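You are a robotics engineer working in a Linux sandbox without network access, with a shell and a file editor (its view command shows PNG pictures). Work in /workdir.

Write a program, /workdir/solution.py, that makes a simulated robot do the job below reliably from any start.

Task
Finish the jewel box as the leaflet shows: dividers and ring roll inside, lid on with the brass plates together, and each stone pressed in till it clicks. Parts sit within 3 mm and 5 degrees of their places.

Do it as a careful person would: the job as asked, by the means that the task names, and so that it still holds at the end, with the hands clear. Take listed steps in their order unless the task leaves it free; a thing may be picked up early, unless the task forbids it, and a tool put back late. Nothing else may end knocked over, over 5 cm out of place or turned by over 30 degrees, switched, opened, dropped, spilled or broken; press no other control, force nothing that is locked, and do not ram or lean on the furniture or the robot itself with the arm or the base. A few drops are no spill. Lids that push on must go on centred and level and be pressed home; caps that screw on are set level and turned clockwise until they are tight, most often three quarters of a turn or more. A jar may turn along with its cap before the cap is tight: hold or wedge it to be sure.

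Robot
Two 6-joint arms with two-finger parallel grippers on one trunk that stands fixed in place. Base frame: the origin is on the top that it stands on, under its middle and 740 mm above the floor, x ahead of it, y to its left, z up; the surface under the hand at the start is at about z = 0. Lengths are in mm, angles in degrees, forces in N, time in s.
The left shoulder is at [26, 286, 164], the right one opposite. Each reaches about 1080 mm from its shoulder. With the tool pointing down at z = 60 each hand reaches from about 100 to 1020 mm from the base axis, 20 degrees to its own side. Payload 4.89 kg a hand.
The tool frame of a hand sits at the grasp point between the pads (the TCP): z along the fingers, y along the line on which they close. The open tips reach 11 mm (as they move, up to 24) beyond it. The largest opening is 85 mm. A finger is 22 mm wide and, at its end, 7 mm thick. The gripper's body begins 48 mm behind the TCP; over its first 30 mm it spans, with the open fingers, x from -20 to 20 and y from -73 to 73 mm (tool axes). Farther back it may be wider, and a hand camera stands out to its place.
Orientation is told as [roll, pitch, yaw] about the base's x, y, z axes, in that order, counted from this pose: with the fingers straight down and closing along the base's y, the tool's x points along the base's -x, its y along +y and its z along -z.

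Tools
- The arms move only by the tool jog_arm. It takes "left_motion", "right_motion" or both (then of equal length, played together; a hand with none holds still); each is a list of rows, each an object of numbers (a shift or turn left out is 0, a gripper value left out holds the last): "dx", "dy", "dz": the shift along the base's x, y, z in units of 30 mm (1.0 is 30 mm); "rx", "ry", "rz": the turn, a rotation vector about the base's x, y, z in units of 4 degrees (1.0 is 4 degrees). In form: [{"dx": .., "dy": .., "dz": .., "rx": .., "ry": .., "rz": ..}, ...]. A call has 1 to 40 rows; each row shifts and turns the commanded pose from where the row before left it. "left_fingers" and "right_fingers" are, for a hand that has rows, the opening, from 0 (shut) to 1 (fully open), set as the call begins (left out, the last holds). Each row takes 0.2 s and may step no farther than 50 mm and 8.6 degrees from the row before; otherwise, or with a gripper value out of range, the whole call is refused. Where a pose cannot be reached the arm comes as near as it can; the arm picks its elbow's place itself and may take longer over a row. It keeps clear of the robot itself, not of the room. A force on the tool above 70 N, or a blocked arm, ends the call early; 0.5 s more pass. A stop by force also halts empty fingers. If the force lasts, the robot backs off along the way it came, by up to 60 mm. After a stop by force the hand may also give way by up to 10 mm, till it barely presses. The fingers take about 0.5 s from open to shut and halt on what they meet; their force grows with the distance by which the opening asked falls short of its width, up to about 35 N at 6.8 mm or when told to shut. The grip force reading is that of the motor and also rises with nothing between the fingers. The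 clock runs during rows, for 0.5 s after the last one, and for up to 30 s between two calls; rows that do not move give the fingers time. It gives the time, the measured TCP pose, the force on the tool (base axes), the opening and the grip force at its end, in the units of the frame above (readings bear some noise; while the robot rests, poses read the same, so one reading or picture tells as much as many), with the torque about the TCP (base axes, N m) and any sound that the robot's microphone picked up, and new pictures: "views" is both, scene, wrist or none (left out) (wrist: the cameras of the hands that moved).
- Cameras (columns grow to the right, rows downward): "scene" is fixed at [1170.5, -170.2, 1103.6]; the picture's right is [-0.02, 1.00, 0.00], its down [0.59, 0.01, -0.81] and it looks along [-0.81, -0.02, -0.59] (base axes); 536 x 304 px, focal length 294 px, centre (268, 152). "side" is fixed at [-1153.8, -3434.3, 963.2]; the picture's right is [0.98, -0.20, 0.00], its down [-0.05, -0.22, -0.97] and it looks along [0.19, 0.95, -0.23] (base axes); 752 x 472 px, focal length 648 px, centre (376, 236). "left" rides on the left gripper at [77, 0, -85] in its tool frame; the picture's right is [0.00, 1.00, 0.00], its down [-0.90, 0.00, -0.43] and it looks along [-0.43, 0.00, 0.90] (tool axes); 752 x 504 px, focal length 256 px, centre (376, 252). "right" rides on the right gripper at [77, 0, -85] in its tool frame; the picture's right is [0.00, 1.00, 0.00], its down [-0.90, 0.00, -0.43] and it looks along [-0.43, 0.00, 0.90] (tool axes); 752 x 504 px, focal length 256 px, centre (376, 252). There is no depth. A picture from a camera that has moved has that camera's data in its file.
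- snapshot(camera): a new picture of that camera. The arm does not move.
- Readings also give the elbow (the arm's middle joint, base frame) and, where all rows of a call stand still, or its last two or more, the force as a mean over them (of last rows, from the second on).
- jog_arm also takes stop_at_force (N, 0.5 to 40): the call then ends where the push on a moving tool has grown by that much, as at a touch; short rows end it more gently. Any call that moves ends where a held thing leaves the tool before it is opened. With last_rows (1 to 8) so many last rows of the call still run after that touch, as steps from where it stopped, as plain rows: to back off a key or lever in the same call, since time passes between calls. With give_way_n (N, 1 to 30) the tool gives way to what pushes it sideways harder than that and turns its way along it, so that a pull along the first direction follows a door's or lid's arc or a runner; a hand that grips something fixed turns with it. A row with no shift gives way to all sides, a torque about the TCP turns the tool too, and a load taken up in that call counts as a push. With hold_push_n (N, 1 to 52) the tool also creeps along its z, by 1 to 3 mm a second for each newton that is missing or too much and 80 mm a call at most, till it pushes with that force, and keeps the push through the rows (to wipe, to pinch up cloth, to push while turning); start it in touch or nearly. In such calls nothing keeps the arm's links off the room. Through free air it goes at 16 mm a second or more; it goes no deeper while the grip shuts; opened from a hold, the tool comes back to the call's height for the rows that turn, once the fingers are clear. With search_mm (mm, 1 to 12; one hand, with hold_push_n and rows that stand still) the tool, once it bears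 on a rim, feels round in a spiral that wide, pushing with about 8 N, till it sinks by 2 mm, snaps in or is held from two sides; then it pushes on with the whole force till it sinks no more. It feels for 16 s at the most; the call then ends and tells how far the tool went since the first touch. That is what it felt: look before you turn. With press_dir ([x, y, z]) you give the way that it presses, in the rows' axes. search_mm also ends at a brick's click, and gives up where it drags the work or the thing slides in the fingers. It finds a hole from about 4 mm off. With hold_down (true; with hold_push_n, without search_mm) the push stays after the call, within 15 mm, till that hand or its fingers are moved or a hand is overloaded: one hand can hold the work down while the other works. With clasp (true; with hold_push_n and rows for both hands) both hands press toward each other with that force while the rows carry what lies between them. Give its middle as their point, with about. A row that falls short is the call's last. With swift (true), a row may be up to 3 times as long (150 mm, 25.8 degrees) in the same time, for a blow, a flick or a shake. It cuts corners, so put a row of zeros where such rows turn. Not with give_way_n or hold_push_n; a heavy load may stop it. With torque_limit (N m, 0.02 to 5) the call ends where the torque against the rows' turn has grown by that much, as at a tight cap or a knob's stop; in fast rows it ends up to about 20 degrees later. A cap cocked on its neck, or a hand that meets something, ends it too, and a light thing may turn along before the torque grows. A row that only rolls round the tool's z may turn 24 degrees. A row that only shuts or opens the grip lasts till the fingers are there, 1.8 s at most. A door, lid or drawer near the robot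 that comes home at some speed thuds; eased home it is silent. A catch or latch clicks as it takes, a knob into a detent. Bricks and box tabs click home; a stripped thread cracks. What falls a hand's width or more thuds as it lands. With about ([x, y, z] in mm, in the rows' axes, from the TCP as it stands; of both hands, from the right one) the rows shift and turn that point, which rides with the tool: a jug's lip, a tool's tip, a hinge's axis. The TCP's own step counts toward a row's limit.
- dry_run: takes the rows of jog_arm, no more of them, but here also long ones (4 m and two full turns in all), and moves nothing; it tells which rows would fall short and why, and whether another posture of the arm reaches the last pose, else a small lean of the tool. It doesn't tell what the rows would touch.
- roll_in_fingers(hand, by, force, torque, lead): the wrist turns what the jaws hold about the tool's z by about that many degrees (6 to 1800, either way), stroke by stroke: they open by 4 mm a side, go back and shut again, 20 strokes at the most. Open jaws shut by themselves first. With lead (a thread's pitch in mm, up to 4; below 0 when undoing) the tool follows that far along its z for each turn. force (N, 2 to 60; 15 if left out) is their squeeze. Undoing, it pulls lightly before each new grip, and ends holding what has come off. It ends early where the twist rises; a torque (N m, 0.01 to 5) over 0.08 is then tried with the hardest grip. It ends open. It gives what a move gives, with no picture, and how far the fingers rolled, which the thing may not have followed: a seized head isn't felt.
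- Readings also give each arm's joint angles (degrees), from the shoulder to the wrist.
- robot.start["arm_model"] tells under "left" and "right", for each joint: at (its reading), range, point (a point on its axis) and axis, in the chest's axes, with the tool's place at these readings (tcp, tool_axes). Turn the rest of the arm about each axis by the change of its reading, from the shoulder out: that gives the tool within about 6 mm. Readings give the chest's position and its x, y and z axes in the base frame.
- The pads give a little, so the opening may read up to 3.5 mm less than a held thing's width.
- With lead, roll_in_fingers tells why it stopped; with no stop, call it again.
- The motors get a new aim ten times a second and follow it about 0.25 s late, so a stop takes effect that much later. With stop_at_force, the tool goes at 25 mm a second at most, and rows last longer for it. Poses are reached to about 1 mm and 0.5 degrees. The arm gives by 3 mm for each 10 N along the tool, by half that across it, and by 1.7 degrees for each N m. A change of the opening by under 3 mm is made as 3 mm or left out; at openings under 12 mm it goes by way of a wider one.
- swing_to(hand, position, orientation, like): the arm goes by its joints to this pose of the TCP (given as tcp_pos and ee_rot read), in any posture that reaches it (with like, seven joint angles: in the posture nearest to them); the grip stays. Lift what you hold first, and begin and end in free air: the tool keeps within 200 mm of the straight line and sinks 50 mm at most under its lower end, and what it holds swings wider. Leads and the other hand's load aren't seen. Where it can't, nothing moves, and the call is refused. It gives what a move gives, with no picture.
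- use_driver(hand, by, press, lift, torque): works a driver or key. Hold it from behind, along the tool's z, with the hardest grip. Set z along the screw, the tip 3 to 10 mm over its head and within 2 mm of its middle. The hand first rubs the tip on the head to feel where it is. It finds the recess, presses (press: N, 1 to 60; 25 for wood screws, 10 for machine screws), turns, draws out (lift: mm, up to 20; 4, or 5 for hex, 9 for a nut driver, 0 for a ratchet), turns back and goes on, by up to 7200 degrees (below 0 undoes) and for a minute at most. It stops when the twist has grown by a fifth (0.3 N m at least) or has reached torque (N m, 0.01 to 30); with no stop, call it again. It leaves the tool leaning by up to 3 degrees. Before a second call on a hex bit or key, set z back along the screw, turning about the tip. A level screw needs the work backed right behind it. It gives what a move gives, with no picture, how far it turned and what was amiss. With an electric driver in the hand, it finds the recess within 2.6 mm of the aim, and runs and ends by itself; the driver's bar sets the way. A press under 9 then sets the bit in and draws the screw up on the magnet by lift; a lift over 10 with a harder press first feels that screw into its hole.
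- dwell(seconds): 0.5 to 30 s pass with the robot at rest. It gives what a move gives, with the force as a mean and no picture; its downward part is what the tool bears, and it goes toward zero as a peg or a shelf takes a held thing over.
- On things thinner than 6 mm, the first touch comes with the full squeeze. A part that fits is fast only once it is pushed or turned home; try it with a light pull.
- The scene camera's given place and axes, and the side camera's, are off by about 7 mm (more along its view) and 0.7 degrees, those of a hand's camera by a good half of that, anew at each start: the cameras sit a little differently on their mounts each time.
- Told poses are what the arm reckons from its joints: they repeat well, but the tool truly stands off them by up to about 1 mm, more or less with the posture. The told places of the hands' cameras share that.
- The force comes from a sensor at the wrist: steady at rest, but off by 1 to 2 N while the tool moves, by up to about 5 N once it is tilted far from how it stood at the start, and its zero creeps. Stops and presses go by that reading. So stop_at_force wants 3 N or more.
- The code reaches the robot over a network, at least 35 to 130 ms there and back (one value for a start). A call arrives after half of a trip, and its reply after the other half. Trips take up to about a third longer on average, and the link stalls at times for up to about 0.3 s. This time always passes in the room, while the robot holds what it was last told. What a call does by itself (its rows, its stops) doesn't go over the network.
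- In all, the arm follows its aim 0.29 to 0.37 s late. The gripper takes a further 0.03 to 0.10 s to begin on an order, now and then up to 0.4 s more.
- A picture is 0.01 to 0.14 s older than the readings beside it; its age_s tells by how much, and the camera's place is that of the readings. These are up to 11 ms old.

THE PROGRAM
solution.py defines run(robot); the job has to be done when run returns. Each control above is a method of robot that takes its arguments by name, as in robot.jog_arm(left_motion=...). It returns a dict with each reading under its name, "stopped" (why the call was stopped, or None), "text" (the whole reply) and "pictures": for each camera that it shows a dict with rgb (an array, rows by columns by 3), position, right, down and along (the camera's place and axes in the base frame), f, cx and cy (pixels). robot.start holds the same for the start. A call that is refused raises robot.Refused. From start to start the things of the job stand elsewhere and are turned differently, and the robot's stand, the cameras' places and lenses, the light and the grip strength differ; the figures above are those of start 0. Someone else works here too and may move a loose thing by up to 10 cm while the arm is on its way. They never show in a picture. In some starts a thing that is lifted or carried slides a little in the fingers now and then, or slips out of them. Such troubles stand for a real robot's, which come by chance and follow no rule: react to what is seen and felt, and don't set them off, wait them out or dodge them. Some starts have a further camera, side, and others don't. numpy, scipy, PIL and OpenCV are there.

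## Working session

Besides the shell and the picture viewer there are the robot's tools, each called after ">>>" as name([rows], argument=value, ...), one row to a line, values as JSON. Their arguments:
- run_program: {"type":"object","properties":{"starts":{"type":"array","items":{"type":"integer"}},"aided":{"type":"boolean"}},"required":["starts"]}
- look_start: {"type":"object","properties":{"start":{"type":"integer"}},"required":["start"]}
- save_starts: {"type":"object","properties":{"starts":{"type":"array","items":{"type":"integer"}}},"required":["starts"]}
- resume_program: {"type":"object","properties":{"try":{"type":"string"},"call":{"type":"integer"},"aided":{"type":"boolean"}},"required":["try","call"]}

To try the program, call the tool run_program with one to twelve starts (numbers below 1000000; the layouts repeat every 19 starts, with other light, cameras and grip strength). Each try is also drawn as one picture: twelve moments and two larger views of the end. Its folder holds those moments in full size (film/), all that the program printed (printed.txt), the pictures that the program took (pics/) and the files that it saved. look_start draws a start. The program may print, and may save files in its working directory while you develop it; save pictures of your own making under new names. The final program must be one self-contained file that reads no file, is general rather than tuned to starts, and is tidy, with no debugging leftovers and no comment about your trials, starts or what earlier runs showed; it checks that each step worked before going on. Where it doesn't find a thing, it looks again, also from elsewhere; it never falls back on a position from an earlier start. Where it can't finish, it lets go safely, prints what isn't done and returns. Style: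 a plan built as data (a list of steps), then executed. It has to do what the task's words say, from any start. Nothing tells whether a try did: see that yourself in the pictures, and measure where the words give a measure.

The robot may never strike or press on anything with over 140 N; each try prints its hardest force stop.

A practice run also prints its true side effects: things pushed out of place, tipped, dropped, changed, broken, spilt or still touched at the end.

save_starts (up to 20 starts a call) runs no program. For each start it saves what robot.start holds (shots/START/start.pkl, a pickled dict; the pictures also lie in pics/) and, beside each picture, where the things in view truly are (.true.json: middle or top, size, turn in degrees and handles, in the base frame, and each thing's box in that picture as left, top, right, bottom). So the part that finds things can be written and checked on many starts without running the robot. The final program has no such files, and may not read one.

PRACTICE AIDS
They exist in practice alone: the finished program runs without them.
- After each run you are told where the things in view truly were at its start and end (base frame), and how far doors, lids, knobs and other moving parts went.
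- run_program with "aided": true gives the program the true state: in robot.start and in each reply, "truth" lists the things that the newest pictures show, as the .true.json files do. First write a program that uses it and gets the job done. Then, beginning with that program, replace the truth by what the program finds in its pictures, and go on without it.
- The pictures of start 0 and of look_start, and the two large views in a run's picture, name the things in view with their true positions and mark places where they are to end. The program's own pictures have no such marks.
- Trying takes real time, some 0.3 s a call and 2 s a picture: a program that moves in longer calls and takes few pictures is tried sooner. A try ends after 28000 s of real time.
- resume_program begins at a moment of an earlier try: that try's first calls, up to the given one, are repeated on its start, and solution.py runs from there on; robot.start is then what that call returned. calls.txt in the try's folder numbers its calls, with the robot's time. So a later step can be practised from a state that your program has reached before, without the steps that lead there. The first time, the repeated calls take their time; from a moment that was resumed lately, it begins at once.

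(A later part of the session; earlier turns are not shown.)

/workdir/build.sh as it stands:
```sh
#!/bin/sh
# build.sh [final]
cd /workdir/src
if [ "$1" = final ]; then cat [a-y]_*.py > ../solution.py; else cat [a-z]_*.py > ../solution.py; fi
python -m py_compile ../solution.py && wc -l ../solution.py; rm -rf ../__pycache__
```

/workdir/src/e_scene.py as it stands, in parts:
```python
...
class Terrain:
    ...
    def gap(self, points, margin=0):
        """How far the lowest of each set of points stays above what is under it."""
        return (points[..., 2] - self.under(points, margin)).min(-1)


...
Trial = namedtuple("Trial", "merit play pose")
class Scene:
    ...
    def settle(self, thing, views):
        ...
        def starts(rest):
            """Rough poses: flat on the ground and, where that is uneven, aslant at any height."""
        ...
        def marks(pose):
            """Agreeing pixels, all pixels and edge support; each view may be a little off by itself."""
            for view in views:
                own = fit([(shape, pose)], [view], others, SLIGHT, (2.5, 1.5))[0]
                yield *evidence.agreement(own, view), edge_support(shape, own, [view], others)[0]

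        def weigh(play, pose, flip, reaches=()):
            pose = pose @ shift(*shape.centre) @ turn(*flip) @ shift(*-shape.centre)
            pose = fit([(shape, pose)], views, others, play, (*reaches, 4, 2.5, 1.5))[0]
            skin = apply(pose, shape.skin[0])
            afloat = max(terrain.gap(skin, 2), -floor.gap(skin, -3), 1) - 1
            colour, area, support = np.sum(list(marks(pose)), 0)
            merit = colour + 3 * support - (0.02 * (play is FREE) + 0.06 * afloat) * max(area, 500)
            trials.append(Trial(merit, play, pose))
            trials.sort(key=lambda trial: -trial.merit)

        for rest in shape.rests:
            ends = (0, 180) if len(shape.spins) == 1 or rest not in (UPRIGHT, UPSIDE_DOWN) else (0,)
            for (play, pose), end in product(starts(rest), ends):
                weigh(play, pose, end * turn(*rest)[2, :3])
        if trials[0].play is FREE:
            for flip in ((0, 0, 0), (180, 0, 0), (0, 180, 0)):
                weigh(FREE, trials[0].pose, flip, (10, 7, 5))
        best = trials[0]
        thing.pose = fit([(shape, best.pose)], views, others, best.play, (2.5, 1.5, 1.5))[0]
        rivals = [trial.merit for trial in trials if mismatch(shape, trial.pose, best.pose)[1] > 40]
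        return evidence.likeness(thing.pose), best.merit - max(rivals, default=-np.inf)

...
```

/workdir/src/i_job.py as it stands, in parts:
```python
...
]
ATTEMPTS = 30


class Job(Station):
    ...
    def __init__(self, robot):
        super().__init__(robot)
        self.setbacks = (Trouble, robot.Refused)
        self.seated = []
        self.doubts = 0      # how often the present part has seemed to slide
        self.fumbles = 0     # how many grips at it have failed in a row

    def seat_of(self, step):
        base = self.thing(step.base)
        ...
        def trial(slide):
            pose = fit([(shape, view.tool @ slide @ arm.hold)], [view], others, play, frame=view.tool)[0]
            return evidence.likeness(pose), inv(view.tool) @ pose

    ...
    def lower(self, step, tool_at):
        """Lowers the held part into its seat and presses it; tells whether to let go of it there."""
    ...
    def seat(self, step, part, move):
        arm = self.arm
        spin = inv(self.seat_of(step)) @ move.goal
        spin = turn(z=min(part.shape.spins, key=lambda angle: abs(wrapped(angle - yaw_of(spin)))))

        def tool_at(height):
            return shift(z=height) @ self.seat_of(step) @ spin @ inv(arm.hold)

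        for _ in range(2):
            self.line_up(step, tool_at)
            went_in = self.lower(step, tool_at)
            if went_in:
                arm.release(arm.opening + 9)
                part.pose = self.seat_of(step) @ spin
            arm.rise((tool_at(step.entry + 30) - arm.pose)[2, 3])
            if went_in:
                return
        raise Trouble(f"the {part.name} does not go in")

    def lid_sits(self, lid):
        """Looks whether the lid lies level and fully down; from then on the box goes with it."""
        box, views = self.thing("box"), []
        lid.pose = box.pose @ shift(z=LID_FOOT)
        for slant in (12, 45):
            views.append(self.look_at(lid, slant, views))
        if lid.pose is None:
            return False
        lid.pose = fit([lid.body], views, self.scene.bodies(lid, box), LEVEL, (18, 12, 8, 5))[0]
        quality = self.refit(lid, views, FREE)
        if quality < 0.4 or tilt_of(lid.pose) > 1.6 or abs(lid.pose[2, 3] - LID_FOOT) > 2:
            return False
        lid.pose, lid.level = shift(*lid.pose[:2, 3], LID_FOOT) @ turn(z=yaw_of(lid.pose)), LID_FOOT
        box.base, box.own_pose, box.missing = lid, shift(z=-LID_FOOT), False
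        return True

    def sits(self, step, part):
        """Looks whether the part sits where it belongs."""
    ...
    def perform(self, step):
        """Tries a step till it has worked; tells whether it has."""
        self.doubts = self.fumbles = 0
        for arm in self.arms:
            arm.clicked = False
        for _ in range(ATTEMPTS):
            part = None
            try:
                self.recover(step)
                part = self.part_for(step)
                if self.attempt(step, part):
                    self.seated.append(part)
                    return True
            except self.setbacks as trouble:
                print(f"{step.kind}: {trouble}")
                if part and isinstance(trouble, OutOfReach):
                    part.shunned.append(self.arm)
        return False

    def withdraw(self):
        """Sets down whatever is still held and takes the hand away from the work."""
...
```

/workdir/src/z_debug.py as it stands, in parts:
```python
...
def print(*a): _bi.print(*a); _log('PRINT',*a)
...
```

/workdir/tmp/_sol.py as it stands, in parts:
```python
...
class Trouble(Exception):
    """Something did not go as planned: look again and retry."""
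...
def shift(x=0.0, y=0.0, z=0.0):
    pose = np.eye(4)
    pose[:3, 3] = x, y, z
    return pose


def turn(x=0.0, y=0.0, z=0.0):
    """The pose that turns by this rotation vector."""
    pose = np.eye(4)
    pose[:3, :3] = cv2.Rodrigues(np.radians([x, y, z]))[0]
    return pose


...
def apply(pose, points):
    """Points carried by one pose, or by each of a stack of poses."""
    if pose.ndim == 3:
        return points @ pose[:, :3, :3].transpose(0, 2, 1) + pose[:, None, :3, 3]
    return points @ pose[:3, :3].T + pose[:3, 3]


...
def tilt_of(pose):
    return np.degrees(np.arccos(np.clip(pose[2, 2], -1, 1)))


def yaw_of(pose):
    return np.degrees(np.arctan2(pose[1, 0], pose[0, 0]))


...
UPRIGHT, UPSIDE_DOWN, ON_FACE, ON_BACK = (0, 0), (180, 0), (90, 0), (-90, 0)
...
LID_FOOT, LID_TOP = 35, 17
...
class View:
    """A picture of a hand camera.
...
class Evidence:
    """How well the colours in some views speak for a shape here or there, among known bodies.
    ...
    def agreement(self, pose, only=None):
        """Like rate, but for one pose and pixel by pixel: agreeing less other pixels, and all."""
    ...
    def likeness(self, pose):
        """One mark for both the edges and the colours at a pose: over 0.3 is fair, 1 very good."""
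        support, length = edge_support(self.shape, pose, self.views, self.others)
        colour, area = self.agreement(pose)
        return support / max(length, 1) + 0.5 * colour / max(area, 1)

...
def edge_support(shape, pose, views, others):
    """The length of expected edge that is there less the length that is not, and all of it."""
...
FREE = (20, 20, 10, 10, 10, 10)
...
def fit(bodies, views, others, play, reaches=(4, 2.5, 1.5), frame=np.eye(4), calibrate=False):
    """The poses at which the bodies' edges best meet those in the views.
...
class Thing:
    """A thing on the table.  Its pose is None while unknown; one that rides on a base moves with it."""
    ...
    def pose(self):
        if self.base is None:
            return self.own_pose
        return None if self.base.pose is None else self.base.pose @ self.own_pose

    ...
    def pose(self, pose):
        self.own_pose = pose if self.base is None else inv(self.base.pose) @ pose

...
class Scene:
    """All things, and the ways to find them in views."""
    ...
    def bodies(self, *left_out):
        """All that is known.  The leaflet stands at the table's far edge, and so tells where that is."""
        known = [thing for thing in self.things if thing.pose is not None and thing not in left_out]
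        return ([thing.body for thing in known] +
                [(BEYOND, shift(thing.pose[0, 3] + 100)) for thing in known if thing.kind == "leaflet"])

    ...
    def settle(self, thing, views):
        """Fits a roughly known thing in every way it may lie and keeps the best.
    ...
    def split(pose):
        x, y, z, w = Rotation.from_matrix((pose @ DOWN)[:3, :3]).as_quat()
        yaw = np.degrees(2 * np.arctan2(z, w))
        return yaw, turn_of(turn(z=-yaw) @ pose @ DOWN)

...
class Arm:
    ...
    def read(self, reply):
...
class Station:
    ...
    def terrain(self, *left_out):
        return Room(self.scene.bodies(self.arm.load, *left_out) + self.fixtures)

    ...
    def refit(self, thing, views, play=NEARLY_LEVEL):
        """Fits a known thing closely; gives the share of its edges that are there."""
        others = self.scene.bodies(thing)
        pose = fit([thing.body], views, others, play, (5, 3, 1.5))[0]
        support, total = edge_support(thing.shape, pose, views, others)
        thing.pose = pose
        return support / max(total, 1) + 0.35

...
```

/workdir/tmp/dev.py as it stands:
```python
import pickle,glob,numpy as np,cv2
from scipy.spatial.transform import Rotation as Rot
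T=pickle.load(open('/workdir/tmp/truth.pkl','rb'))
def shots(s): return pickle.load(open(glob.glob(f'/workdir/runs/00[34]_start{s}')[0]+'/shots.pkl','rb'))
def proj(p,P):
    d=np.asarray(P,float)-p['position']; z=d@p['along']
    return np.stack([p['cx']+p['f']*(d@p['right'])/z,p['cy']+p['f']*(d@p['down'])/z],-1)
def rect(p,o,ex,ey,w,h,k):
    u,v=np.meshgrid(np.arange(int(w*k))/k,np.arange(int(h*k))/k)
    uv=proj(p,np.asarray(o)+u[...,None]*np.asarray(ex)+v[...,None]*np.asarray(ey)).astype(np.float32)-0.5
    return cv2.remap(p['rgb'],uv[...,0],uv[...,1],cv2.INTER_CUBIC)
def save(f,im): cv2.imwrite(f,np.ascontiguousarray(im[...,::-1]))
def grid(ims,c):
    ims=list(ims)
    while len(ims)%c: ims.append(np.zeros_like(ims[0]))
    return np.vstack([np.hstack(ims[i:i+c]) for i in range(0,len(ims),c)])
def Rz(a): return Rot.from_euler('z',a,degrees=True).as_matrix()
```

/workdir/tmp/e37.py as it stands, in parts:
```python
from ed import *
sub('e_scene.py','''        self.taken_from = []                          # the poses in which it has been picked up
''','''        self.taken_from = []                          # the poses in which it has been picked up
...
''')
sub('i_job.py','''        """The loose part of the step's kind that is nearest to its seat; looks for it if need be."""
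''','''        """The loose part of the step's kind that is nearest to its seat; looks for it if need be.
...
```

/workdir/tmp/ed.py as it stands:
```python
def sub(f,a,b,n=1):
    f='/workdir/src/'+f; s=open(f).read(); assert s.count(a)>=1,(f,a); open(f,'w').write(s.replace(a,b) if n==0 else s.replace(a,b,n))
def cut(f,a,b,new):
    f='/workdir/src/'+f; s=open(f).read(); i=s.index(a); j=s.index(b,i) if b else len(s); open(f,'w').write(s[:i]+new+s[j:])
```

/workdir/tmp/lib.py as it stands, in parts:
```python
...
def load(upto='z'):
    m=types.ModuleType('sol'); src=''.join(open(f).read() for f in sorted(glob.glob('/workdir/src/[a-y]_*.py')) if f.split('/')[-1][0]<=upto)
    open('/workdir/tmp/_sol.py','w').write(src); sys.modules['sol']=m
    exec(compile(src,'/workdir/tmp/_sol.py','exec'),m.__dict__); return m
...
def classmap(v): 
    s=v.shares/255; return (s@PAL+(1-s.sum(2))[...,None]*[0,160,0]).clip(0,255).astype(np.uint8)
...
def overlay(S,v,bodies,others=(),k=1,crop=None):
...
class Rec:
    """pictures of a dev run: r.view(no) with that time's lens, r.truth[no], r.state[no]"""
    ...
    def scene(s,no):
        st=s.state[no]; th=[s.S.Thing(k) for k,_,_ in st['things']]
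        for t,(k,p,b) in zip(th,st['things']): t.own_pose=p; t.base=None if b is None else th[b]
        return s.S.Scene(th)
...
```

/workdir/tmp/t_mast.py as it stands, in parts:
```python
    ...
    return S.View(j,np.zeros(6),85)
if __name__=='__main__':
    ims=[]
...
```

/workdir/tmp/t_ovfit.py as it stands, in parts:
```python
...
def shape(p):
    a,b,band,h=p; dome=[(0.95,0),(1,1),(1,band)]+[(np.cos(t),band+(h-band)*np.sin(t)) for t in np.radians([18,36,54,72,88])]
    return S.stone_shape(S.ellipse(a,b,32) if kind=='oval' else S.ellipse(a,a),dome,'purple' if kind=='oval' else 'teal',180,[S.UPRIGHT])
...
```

View /workdir/tmp/m414c.png

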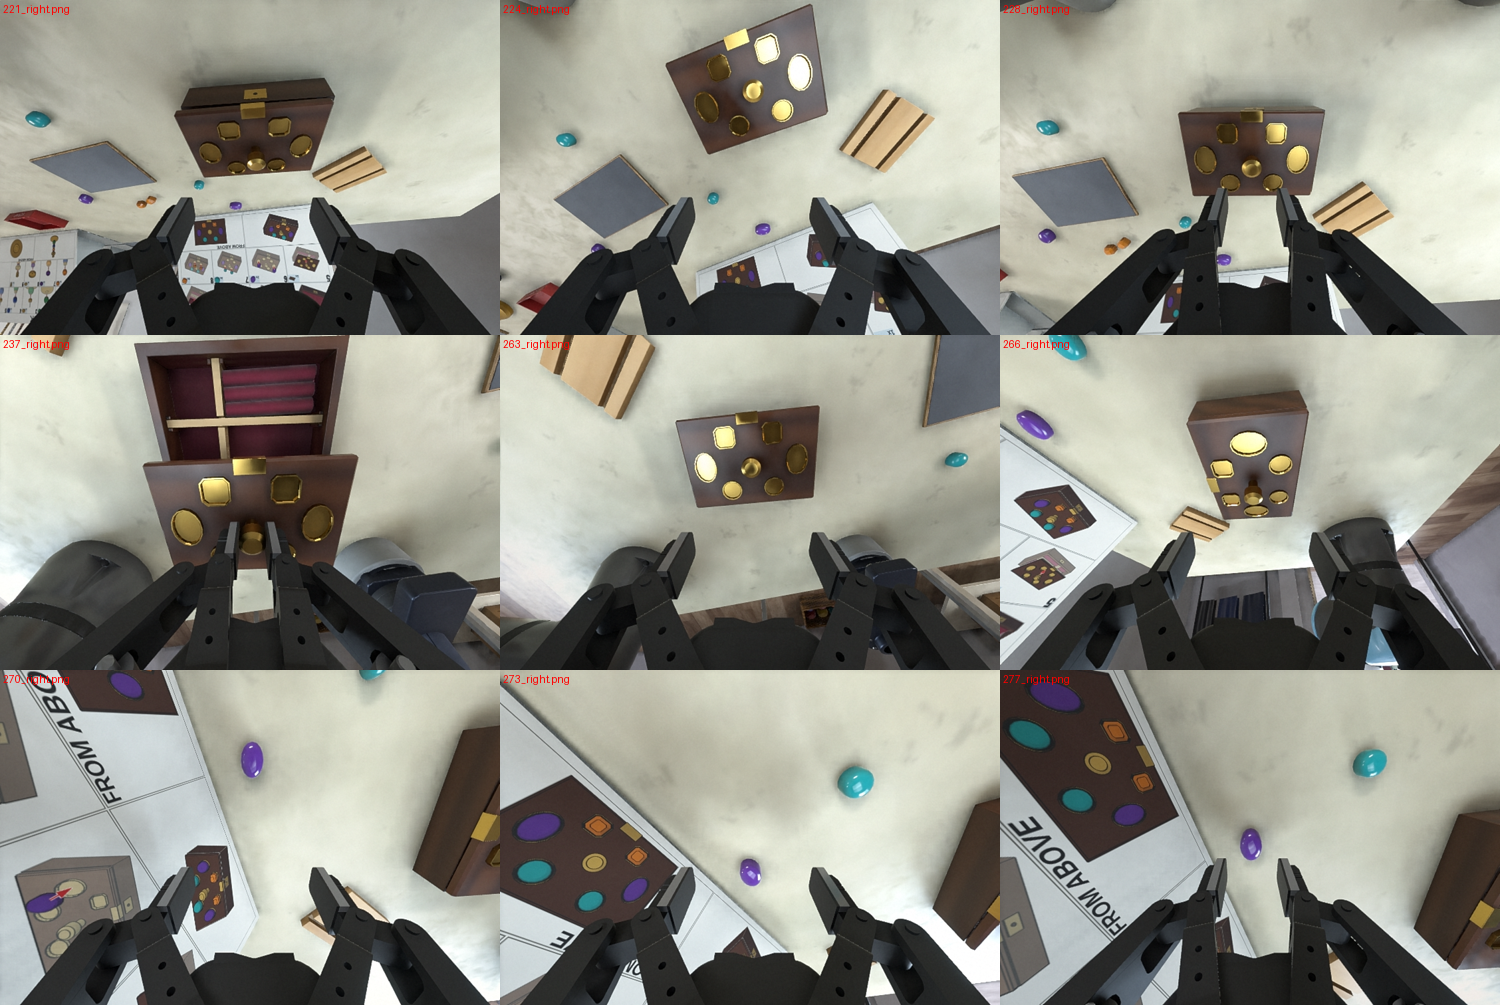

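View /workdir/tmp/m414d.png

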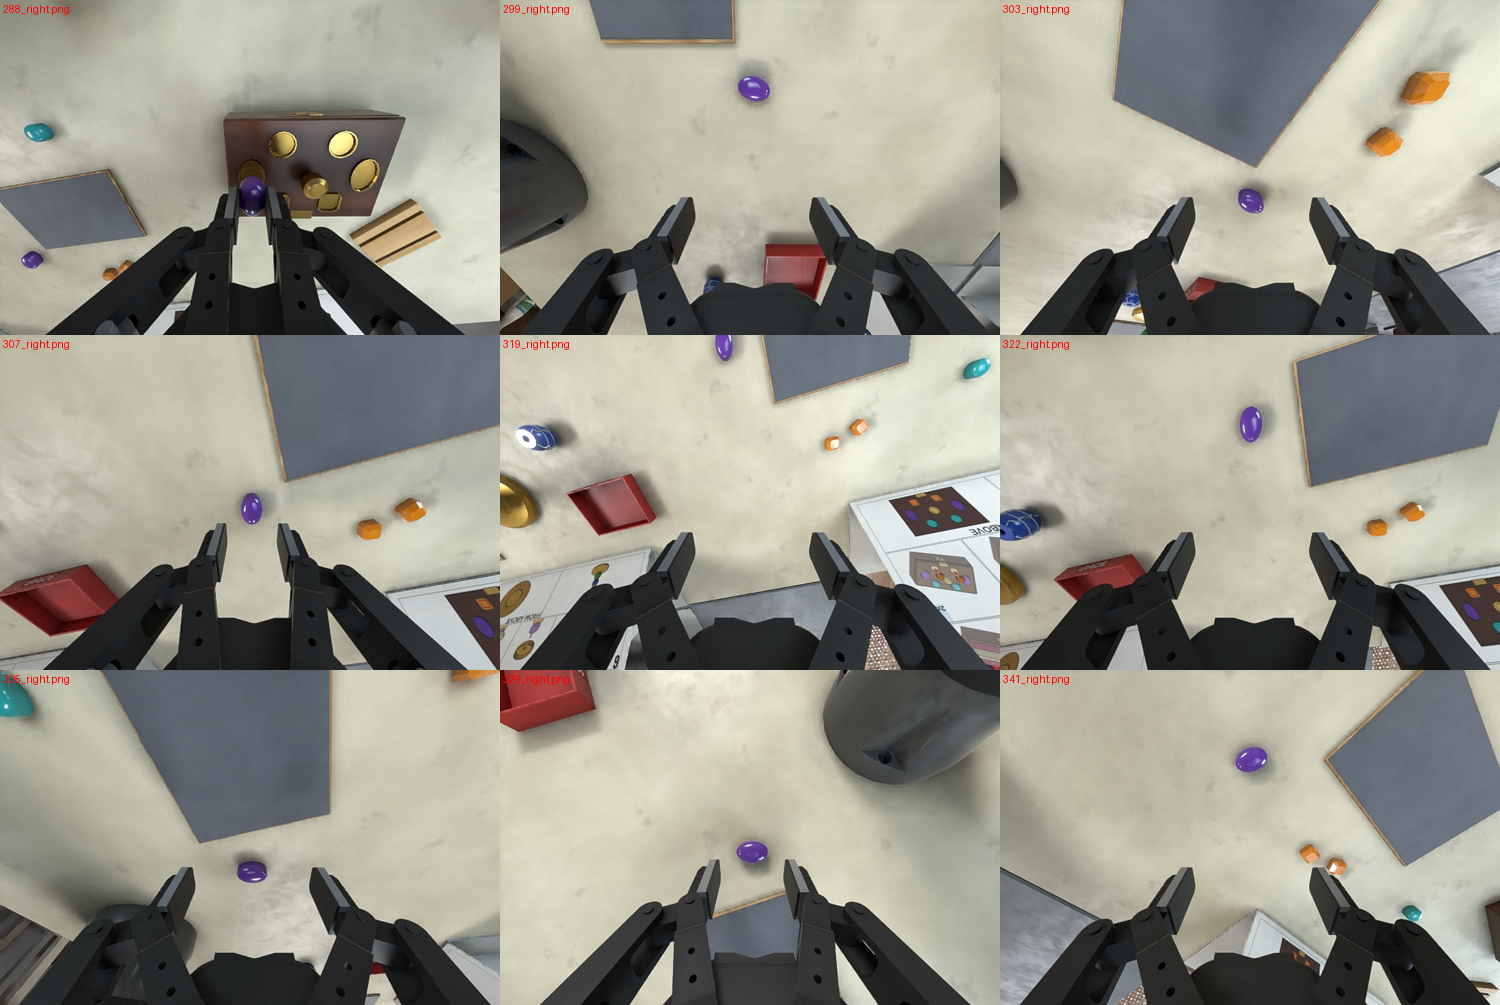

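```bash
cd /workdir/tmp; cat ../runs/045_start414/pics/224_right.json; cat > t_414.py <<'EOF'
import lib,json,numpy as np,cv2,sys
from PIL import Image
S=lib.load()
def view(n,lens,opening=85,run='045_start414',side='right'):
    j=json.load(open(f'../runs/{run}/pics/{n:03d}_{side}.json')); j['rgb']=np.array(Image.open(f'../runs/{run}/pics/{n:03d}_{side}.png').convert('RGB'))
    return S.View(j,lens,opening)
if __name__=='__main__':
    lens=np.zeros(6); box=S.Thing('box'); lid=S.Thing('lid'); box.pose=S.shift(237,135,0)@S.turn(z=-103); sc=S.Scene([box,lid])
    vs=[view(n,lens) for n in (152,155,158,162)]
    for r in ((22, 15, 10, 7, 5), (9, 6, 4, 2.5, 1.5)): box.pose=S.fit([box.body],vs,[],S.LEVEL,r,calibrate=True)[0]
    print(lens.round(2),box.centre,S.yaw_of(box.pose))
    lid.pose=box.pose@S.shift(z=35); vs=[view(n,lens) for n in (218,221)]
    lid.pose=S.fit([lid.body],vs,[],S.LEVEL,(18,12,8,5))[0]; lid.pose=S.fit([lid.body],vs,[box.body],S.FREE,(5,3,1.5))[0]
    print('lid',lid.pose[:3,3].round(1),S.yaw_of(lid.pose),S.tilt_of(lid.pose)); p0=lid.pose
    v=view(224,lens); print(sc.settle(lid,[v]),lid.pose[:3,3].round(1),S.yaw_of(lid.pose),S.tilt_of(lid.pose))
    ev=S.Evidence(lid.shape,[v],[box.body])
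    for p in (p0,p0@S.turn(z=180)):
        p=S.fit([(lid.shape,p)],[v],[box.body],S.SLIGHT,(2.5,1.5))[0]; print(S.yaw_of(p),ev.agreement(p),S.edge_support(lid.shape,p,[v],[box.body]))
    Image.fromarray(np.hstack([lib.overlay(S,v,[lid.body],k=2)[:560,450:1050],cv2.resize(lib.classmap(v),None,fx=2,fy=2)[:560,450:1050]])).save('o414.png')
EOF
OMP_NUM_THREADS=1 python t_414.py
```

```text
{"position": [236.4, 139.3, 263.9], "right": [0.4984, 0.8669, 0.0005], "down": [0.7825, -0.45, 0.4304], "along": [0.3734, -0.2141, -0.9026], "f": 256.5, "cx": 376.0, "cy": 252.0, "age_s": 0.037}[-0.96 -0.38 -5.66  0.22 -0.28  0.27] [236.50011854 135.45575635  21.00076539] -102.39602112639359
lid [237.5 138.7  37.9] -101.39292218106826 2.4233625109904495
(np.float64(0.43880320009301915), np.float64(986.4621520789224)) [237.8 138.9  39. ] 78.58174111783555 1.969198399416646
-101.41215059233451 (np.float32(11641.589), np.int64(33957)) (np.float64(745.073953312789), np.float64(2105.5418071990516))
78.57066295676631 (np.float32(9659.612), np.int64(33894)) (np.float64(489.584787947605), np.float64(2076.104594797784))
```

```bash
cd /workdir/tmp; cat > t_414b.py <<'EOF'
from t_414 import *
lens=np.array([-0.96,-0.38,-5.66,0.22,-0.28,0.27]); box=S.Thing('box'); lid=S.Thing('lid'); box.pose=S.shift(236.5,135.45,0)@S.turn(z=-102.4); sc=S.Scene([box,lid])
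lid.pose=S.shift(237.5,138.7,37.9)@S.turn(z=-101.4)
T=S.Trial
def Tr(m,play,p): print(round(m),play is S.FREE,p[:3,3].round(1),round(S.yaw_of(p),1),round(S.tilt_of(p),1)); return T(m,play,p)
S.Trial=Tr
print(sc.settle(lid,[view(224,lens)]))
EOF
OMP_NUM_THREADS=1 python t_414b.py; cat t_stand.py t_drop.py; ls *.pkl; ls t_*.py
```

```text
-32131 False [236.  141.8   8. ] 78.2 0.0
-32007 False [236.5 141.9   8. ] -102.1 0.0
4633 True [237.8 139.1  39.1] -101.4 2.2
5579 True [237.8 139.   39. ] 78.6 2.0
5580 True [237.8 138.9  39. ] 78.6 2.0
-9186 True [241.6 141.   64.4] 78.5 170.4
789 True [237.8 139.9  61.4] -101.4 177.8
(np.float64(0.4388569839329875), np.float64(947.0210757247751))
"""stands_in_rack on every recorded close view of a divider near the rack"""
from lib import *
import os,re
S=load()
for d in sorted(glob.glob('/workdir/runs/02[678]_start*'))[int(sys.argv[1])::2]:
    name=os.path.basename(d)
    if not os.path.exists(d+'/rec.pkl'): continue
    log=open(d+'/log.txt').read(); r=Rec(S,(int(name[:3]),int(name.split('start')[1]))); out=[]; done=set()
    for m in re.finditer(r' p(\d+) t\d+\] (settle|find_in_rack) (\w+ divider) v([12])',log):
        no,kind,nv=int(m[1]),m[3],int(m[4])
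        if no<9 or (no,kind) in done or len(done)>14 or (no==9 and kind[0]=='l'): continue
        j=job_at(S,r,no); vs=[r.view(n) for n in range(no-nv+1,no+1)]; p=j.thing(kind); rack=j.thing('rack')
        if not p.is_near(rack,60): continue
        done.add((no,kind)); j.track(rack,vs[0]); L=[]; f=S.Evidence.likeness
        def spy(s,pose): v=f(s,pose); s.shape is p.shape and L.append(v); return v
        if p.pose is None: out.append(f'p{no}:racklost'); continue
        S.Evidence.likeness=spy; ok=j.stands_in_rack(p,vs); S.Evidence.likeness=f
        if ok and nv==2 and kind[0]=='l': j.find_notch(p,vs[-1])
        e=err(S,kind,p.pose,r.truth[no])
        if e is None: continue
        out.append(f"p{no}{kind[0]}:{(L[-1] if L else -9):.2f}"+(f"in({e[0]:.0f},z{e[1]:.0f},T{e[3]:.0f}/{e[4]}{'F'*int(abs(e[2])>90 and nv==2)})" if ok else f"out(T{e[4]})"))
    print(name[1:],*out,flush=True)
"""settle after the drops of sabotage runs, against the truth"""
from lib import *
import os,re
S=load()
for d in sorted(glob.glob('/workdir/runs/02[24]_start*'))[int(sys.argv[1])::2]:
    name=os.path.basename(d); log=open(d+'/log.txt').read(); r=Rec(S,(int(name[:3]),int(name.split('start')[1])))
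    for m in re.finditer(r'SABOTAGE ([a-z ]+) \[',log):
        kind=m[1]; k=re.search(r' p(\d+) t\d+\] settle '+kind+' v2',log[m.end():])
        if not k: continue
        no=int(k[1]); j=job_at(S,r,no-1); vs=[r.view(no-1),r.view(no)]
        parts=[t for t in j.scene.things if t.kind==kind and t.pose is not None and t.base is None]
        part=min(parts,key=lambda t:np.linalg.norm(vs[0].project(t.centre)-vs[0].middle)); part.taken_from.append(0); t0=time.process_time()
        j.scene.settle(part,vs[:1]); q,lead=j.scene.settle(part,vs); t=time.process_time()-t0; e=err(S,kind,part.pose,r.truth[no]); step=next(s for s in S.PLAN if s.kind==kind)
        print(name,kind,no,f'q{q:.2f} lead{lead:.0f}',None if e is None else np.round(e,0).tolist(),'moves',[next(j.moves(a,part,step),None) is not None for a in j.arms],f'{t:.0f}s',flush=True)
cal_survey.pkl
col.pkl
gate0.pkl
gate1.pkl
insp.pkl
pine.pkl
slot0.pkl
slot1.pkl
st_oval.pkl
st_round.pkl
st_square.pkl
truth.pkl
t_414.py
t_414b.py
t_a.py
t_aim.py
t_bias.py
t_cal.py
t_cal2.py
t_cmd.py
t_cup.py
t_drop.py
t_edge.py
t_foot.py
t_gate.py
t_gate2.py
t_hold.py
t_hold2.py
t_hold3.py
t_insp.py
t_leaf.py
t_mast.py
t_mast2.py
t_mem.py
t_moved.py
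t_near.py
t_onrack.py
t_ov.py
t_ovfit.py
t_oy.py
t_pine.py
t_plan.py
t_plate.py
t_rack.py
t_rack2.py
t_rise.py
t_roll.py
t_slides.py
t_slot.py
t_slot2.py
t_sq.py
t_sq2.py
t_sqfit.py
t_st.py
t_st2.py
t_st3.py
t_st4.py
t_st5.py
t_stand.py
t_stat.py
t_survey.py
t_track.py
t_track2.py
t_tray.py
t_tray2.py
t_v.py
t_vel.py
t_x.py
t_y.py
t_yaw.py
```

```bash
cd /workdir/tmp
cat ed.py; cat > t_ends.py <<'EOF'
"""likeness of the true end against the other end, on the recorded views of the seated lid"""
from lib import *
import os,re
S=load()
for d in sorted(glob.glob('/workdir/runs/0[23]?_start*'))[int(sys.argv[1])::2]:
    name=os.path.basename(d)
    if not os.path.exists(d+'/rec.pkl') or not os.path.exists(d+'/log.txt'): continue
    log=open(d+'/log.txt').read(); ms=list(re.finditer(r' p(\d+) t\d+\] sits lid (True|False)',log))
    if not ms: continue
    r=Rec(S,(int(name[:3]),int(name.split('start')[1]))); out=[]
    for m in ms:
        no=int(m[1]); vs=[r.view(no-1),r.view(no)]; sc=r.scene(no); box,lid=sc.things[0],sc.things[2]
        if lid.pose is None or box.pose is None: continue
        lid.pose=S.fit([lid.body],vs,sc.bodies(lid,box),S.LEVEL,(18,12,8,5))[0]; lid.pose=S.fit([lid.body],vs,sc.bodies(lid),S.FREE,(5,3,1.5))[0]
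        ev=S.Evidence(lid.shape,vs,sc.bodies(lid)); a=ev.likeness(lid.pose); b=ev.likeness(lid.pose@S.turn(z=180))
        p=S.fit([(lid.shape,lid.pose@S.turn(z=180))],vs,sc.bodies(lid),S.FREE,(5,3,1.5))[0]
        out.append(f"{m[2][0]} {a-b:+.3f} from-wrong {ev.likeness(p@S.turn(z=180))-ev.likeness(p):+.3f}")
    print(name,*out,flush=True)
EOF
(OMP_NUM_THREADS=1 python t_ends.py 0 > ends0.txt 2>&1 & OMP_NUM_THREADS=1 python t_ends.py 1 > ends1.txt 2>&1; wait); cat ends0.txt ends1.txt | sort -k3 | awk '{print}' | head -20; cat ends?.txt | wc -l; cat ends?.txt | sort -k5 | head -5; nproc
```

```text
def sub(f,a,b,n=1):
    f='/workdir/src/'+f; s=open(f).read(); assert s.count(a)>=1,(f,a); open(f,'w').write(s.replace(a,b) if n==0 else s.replace(a,b,n))
def cut(f,a,b,new):
    f='/workdir/src/'+f; s=open(f).read(); i=s.index(a); j=s.index(b,i) if b else len(s); open(f,'w').write(s[:i]+new+s[j:])
029_start316 T +0.099 from-wrong +0.097
022_start7 T +0.109 from-wrong +0.104
021_start3 T +0.112 from-wrong +0.103
039_start318 T +0.114 from-wrong +0.107
026_start308 T +0.115 from-wrong +0.112
027_start313 T +0.117 from-wrong +0.101
027_start311 T +0.117 from-wrong +0.116
020_start102 T +0.118 from-wrong +0.114
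024_start0 T +0.122 from-wrong +0.110
020_start109 T +0.122 from-wrong +0.117
029_start318 T +0.123 from-wrong +0.119
039_start326 T +0.124 from-wrong +0.119
026_start304 T +0.124 from-wrong +0.125
029_start323 T +0.126 from-wrong +0.120
027_start320 T +0.127 from-wrong +0.122
029_start317 T +0.128 from-wrong +0.120
026_start302 T +0.131 from-wrong +0.126
026_start305 T +0.132 from-wrong +0.128
039_start328 T +0.133 from-wrong +0.120
026_start307 T +0.133 from-wrong +0.127
41
029_start316 T +0.099 from-wrong +0.097
027_start313 T +0.117 from-wrong +0.101
021_start3 T +0.112 from-wrong +0.103
022_start7 T +0.109 from-wrong +0.104
039_start318 T +0.114 from-wrong +0.107
2
```

```bash
cd /workdir; grep -h "settle box v[5-9]" runs/0[234]?_start*/log.txt | sed 's/.*\] settle box//; s/\] \[.*ERR/ ERR/' | tr -d '[' | sort -k3 -g | head -8; echo; grep -h "settle lid" runs/0[234]?_start*/log.txt | grep -v " v[48]" | sed 's/.*\] settle lid//; s/\] \[.*ERR/ ERR/' | tr -d '[' | sort -k3 -g | head -8; cat tmp/t_insp.py tmp/t_survey.py
```

```text
 v8   0.75 590.46 ERR -0.5, 1.0, 0.0] y0.2 trueT0
 v8   0.67 699.01 ERR 0.5, 0.4, 0.0] y0.5 trueT0
 v8   0.79 744.83 ERR -0.3, -0.5, -0.0] y0.5 trueT0
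 v8   0.73 879.41 ERR 0.1, 0.3, 0.0] y0.5 trueT0
 v8   0.77 889.58 ERR -0.4, -0.3, -0.0] y0.5 trueT0
 v8   0.72 915.81 ERR 0.4, 0.4, 0.0] y0.4 trueT0
 v8   0.74 936.58 ERR -1.0, -0.3, -0.0] y-0.4 trueT0
 v8   0.8  943.25 ERR 0.6, -0.3, 0.0] y-0.4 trueT0

 v1  -0.07 880.41] 372.7, -80.5, 23.0] y-166.5 T0.0
 v1   -0.3  1477.27 ERR -22.1, -44.3, -34.0] y-179.9 trueT0
 v1    0.47 2505.47 ERR 0.1, 1.1, 0.6] y-0.3 trueT23
 v1    0.63 2542.19 ERR -0.7, 0.6, -0.6] y-0.2 trueT0
 v1    0.82 2906.46 ERR 0.8, -0.3, -0.0] y-0.5 trueT0
 v1    0.8  2950.63 ERR 0.7, -0.7, -0.0] y0.2 trueT0
 v1    0.56 3170.84 ERR 0.1, 0.5, -0.5] y0.4 trueT0
 v1    0.76 3197.37 ERR 1.2, -0.1, -0.0] y0.2 trueT0
from lib import *
import sys
S=load(); O=pickle.load(open('insp.pkl','rb')); res={}
for o in O:
    if len(sys.argv)>1 and o['kind'] not in sys.argv[1:]: continue
    vs,sc,part=insp(S,o); q,lead=sc.settle(part,vs); t=o['truth']; tl=S.tilt_of(part.pose); e=np.linalg.norm((part.centre-t['centre'])[:2])
    ok=abs(tl-t['tilt'])<8
    res.setdefault(o['kind'],[]).append((lead if abs(tl-t['tilt'])<45 else -lead,o['id'],q,e,ok,tl,t['tilt']))
for k,v in res.items():
    v.sort(); print(k,len(v),'median lead',round(np.median([x[0] for x in v])),'xy rms',np.sqrt(np.mean([x[3]**2 for x in v])).round(2))
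    print('  low:',' '.join(f'{x[1]}:{x[0]:.0f}' for x in v[:8])); print('  bad:',[(x[1],round(x[5]),x[6]) for x in v if not x[4]]); print('  minq',sorted(round(x[2],2) for x in v)[:5])
"""redo the first survey of recorded aided runs: raw lens and calibrated lens"""
from lib import *
import os
S=load()
runs=sorted(os.path.basename(d) for d in glob.glob('/workdir/runs/0*_start*') if os.path.exists(d+'/rec.pkl') and os.path.basename(d)[:3]>='015' and os.path.basename(d)[:3]!='025')
if len(sys.argv)>2: runs=runs[int(sys.argv[1])::int(sys.argv[2])]
for name in runs:
    r=Rec(S,(int(name[:3]),int(name.split('start')[1])))
    truth={}
    for n in range(1,5):
        for t in r.truth[n]: truth.setdefault((t['name'],tuple(np.round(np.array(t['centre'])/8))),t)
    if not truth: continue
    out=[]
    for lens in (np.zeros(6),r.state[9]['lens']['left'].copy()):
        j=S.Job(Fake(r.start)); vs=[r.view(n,lens) for n in range(1,5)]; j.search(vs); bad=[]
        for th in j.scene.things:
            if th.pose is None:
                if th.kind not in('tray','bead'): bad.append(th.kind+':none')
                continue
            e=err(S,th.kind,th.pose,list(truth.values()))
            if e is not None and e[0]>(15 if th.kind!='leaflet' else 60) and th.kind not in S.CUPS: bad.append(f'{th.kind}:{e[0]:.0f}')
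            if th.kind in S.CUPS and (e is None or e[0]>15) and j.arms and lens.any() and min(np.linalg.norm(th.centre-t['centre']) if KIND.get(t['name'])==th.kind else 999 for n in r.truth for t in r.truth[n])>15: bad.append(th.kind+':PHANTOM'+str(th.centre.round()))
            if th.kind not in('box','lid') and j.scene.casing(th).under(th.centre)>0: bad.append(th.kind+':INBOX')
        out.append(bad)
    print(name,*out,flush=True)
```

```bash
cd /workdir/tmp; (OMP_NUM_THREADS=1 python t_drop.py 0 > drop_old0.txt 2>&1 & OMP_NUM_THREADS=1 python t_drop.py 1 > drop_old1.txt 2>&1; wait)
cat > e39.py <<'EOF'
from ed import *
cut('e_scene.py','''        def weigh(play, pose, flip, reaches=()):''','''        best = trials[0]''','''        def flipped(pose, flip):
            return pose @ shift(*shape.centre) @ turn(*flip) @ shift(*-shape.centre)

        def weigh(play, pose, reaches=()):
            pose = fit([(shape, pose)], views, others, play, (*reaches, 4, 2.5, 1.5))[0]
            skin = apply(pose, shape.skin[0])
            afloat = max(terrain.gap(skin, 2), -floor.gap(skin, -3), 1) - 1
            for end in (0, 180) if len(shape.spins) == 1 else (0,):     # sight alone tells the ends apart
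                own = flipped(pose, (0, 0, end))
                colour, area, support = np.sum(list(marks(own)), 0)
                merit = colour + 3 * support - (0.02 * (play is FREE) + 0.06 * afloat) * max(area, 500)
                trials.append(Trial(merit, play, own))
            trials.sort(key=lambda trial: -trial.merit)

        for rest in shape.rests:
            swings = (0,) if rest in (UPRIGHT, UPSIDE_DOWN) else (0, 180)
            for (play, pose), swing in product(starts(rest), swings):
                weigh(play, flipped(pose, swing * turn(*rest)[2, :3]))
        if trials[0].play is FREE:
            for flip in ((0, 0, 0), (180, 0, 0), (0, 180, 0)):
                weigh(FREE, flipped(trials[0].pose, flip), (10, 7, 5))
''')
sub('i_job.py','''        """Looks whether the lid lies level and fully down; from then on the box goes with it."""''',
'''        """Looks whether the lid is level, fully down and the right way round; then the box goes with it."""''')
sub('i_job.py','''        quality = self.refit(lid, views, FREE)
''','''        quality = self.refit(lid, views, FREE)
        evidence = Evidence(lid.shape, views, self.scene.bodies(lid))
        if evidence.likeness(lid.pose @ turn(z=180)) > evidence.likeness(lid.pose):
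            lid.pose = lid.pose @ turn(z=180)
            raise Trouble("the brass plates are not together")
''')
sub('i_job.py','ATTEMPTS = 30\n','ATTEMPTS, SEATINGS = 30, 8     # how often a step is begun at the most, and its part lowered\n')
sub('i_job.py','''        self.fumbles = 0     # how many grips at it have failed in a row
''','''        self.fumbles = 0     # how many grips at it have failed in a row
        self.seatings = 0    # how often it has been lowered into its seat
''')
sub('i_job.py','''            went_in = self.lower(step, tool_at)
''','''            self.seatings += 1
            went_in = self.lower(step, tool_at)
''')
sub('i_job.py','''        self.doubts = self.fumbles = 0
''','''        self.doubts = self.fumbles = self.seatings = 0
''')
sub('i_job.py','''                    part.shunned.append(self.arm)
''','''                    part.shunned.append(self.arm)
            if self.seatings >= SEATINGS:
                break
''')
EOF
python e39.py; OMP_NUM_THREADS=1 python t_414b.py; (OMP_NUM_THREADS=1 python t_drop.py 0 > drop_new0.txt 2>&1 & OMP_NUM_THREADS=1 python t_drop.py 1 > drop_new1.txt 2>&1; wait); cat drop_old?.txt | grep -i "lid\|long"; echo; cat drop_new?.txt | grep -i "lid\|long"; diff <(cat drop_old?.txt | grep -vi "lid\|long" | sed 's/ [0-9]*s$//') <(cat drop_new?.txt | grep -vi "lid\|long"| sed 's/ [0-9]*s$//')
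```

```text
-32131 False [236.  141.8   8. ] 78.2 0.0
-32094 False [236.6 141.7   8. ] -101.8 0.0
4633 True [237.8 139.1  39.1] -101.4 2.2
1634 True [237.2 139.2  39.1] 78.6 2.2
4631 True [237.8 139.1  39.1] -101.4 2.2
1633 True [237.2 139.2  39.1] 78.6 2.2
-5251 True [241.4 141.3  64. ] -101.5 171.1
-5251 True [242.  141.2  63.9] 78.5 171.1
795 True [237.8 139.9  61.4] 78.6 177.8
791 True [237.2 140.   61.4] -101.4 177.8
(np.float64(0.6073621397974691), np.float64(2998.8803936550103))
022_start0 long divider 33 q0.66 lead99 [1.0, 1.0, 1.0, 85.0, 94.0] moves [True, True] 2s
022_start6 long divider 38 q0.86 lead249 [0.0, 0.0, -0.0, 6.0, 5.0] moves [True, True] 2s
024_start0 long divider 36 q0.77 lead752 [0.0, 0.0, 0.0, 87.0, 88.0] moves [True, True] 3s
024_start3 long divider 30 q0.82 lead122 [0.0, 1.0, -0.0, 6.0, 5.0] moves [True, True] 2s
022_start3 long divider 32 q0.86 lead430 [1.0, 1.0, 0.0, 39.0, 39.0] moves [True, True] 2s
022_start7 long divider 35 q0.71 lead726 [1.0, 1.0, -0.0, 87.0, 89.0] moves [True, True] 2s
024_start16 long divider 25 q0.78 lead201 [1.0, 0.0, 0.0, 5.0, 5.0] moves [True, True] 2s

022_start0 long divider 33 q0.74 lead528 [1.0, 1.0, 1.0, 95.0, 94.0] moves [True, True] 3s
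022_start6 long divider 38 q0.86 lead250 [0.0, 0.0, -0.0, 6.0, 5.0] moves [True, True] 2s
024_start0 long divider 36 q0.77 lead757 [0.0, 0.0, 0.0, 87.0, 88.0] moves [True, True] 3s
024_start3 long divider 30 q0.82 lead112 [0.0, 1.0, -0.0, 6.0, 5.0] moves [True, True] 2s
022_start3 long divider 32 q0.86 lead428 [1.0, 1.0, 0.0, 39.0, 39.0] moves [True, True] 2s
022_start7 long divider 35 q0.71 lead767 [1.0, 1.0, -0.0, 87.0, 89.0] moves [True, True] 3s
024_start16 long divider 25 q0.78 lead243 [1.0, 0.0, 0.0, 5.0, 5.0] moves [True, True] 2s
```

```bash
cd /workdir/tmp; cat > e40.py <<'EOF'
from ed import *
sub('i_job.py','''        evidence = Evidence(lid.shape, views, self.scene.bodies(lid))
        if evidence.likeness(lid.pose @ turn(z=180)) > evidence.likeness(lid.pose):
            lid.pose = lid.pose @ turn(z=180)
            raise Trouble("the brass plates are not together")
        if quality < 0.4 or tilt_of(lid.pose) > 1.6 or abs(lid.pose[2, 3] - LID_FOOT) > 2:
            return False
''','''        if quality < 0.4 or tilt_of(lid.pose) > 1.6 or abs(lid.pose[2, 3] - LID_FOOT) > 2:
            return False
        evidence = Evidence(lid.shape, views, self.scene.bodies(lid))
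        if evidence.likeness(lid.pose @ turn(z=180)) > evidence.likeness(lid.pose):
            lid.pose = lid.pose @ turn(z=180)
            raise Trouble("the brass plates are not together")
''')
EOF
python e40.py; cd ..; awk 'length>110' src/[a-y]_*.py; ./build.sh; cat tmp/sum.sh; df -h /workdir | tail -1; du -sh runs/045_start414
```

```text
2224 ../solution.py
#!/bin/sh
# sum.sh RUN : the notable lines of each start's log
for d in /workdir/runs/$1_start*; do echo "== $d $(grep END $d/log.txt)"; grep -E "PRINT|REFUSED|Traceback|Error|SLID|hold_push|click_in|SABO|set_down|final False|sits.*False" $d/log.txt | sed -e 's/held:.*ERR/E/' -e "s/jog {'hold_push_n.*-1\]}/SEARCH/" | cut -c1-${2:-150} | head -${3:-25}; done
/dev/vda        252G   11G   71G  14% /
356M	runs/045_start414
```

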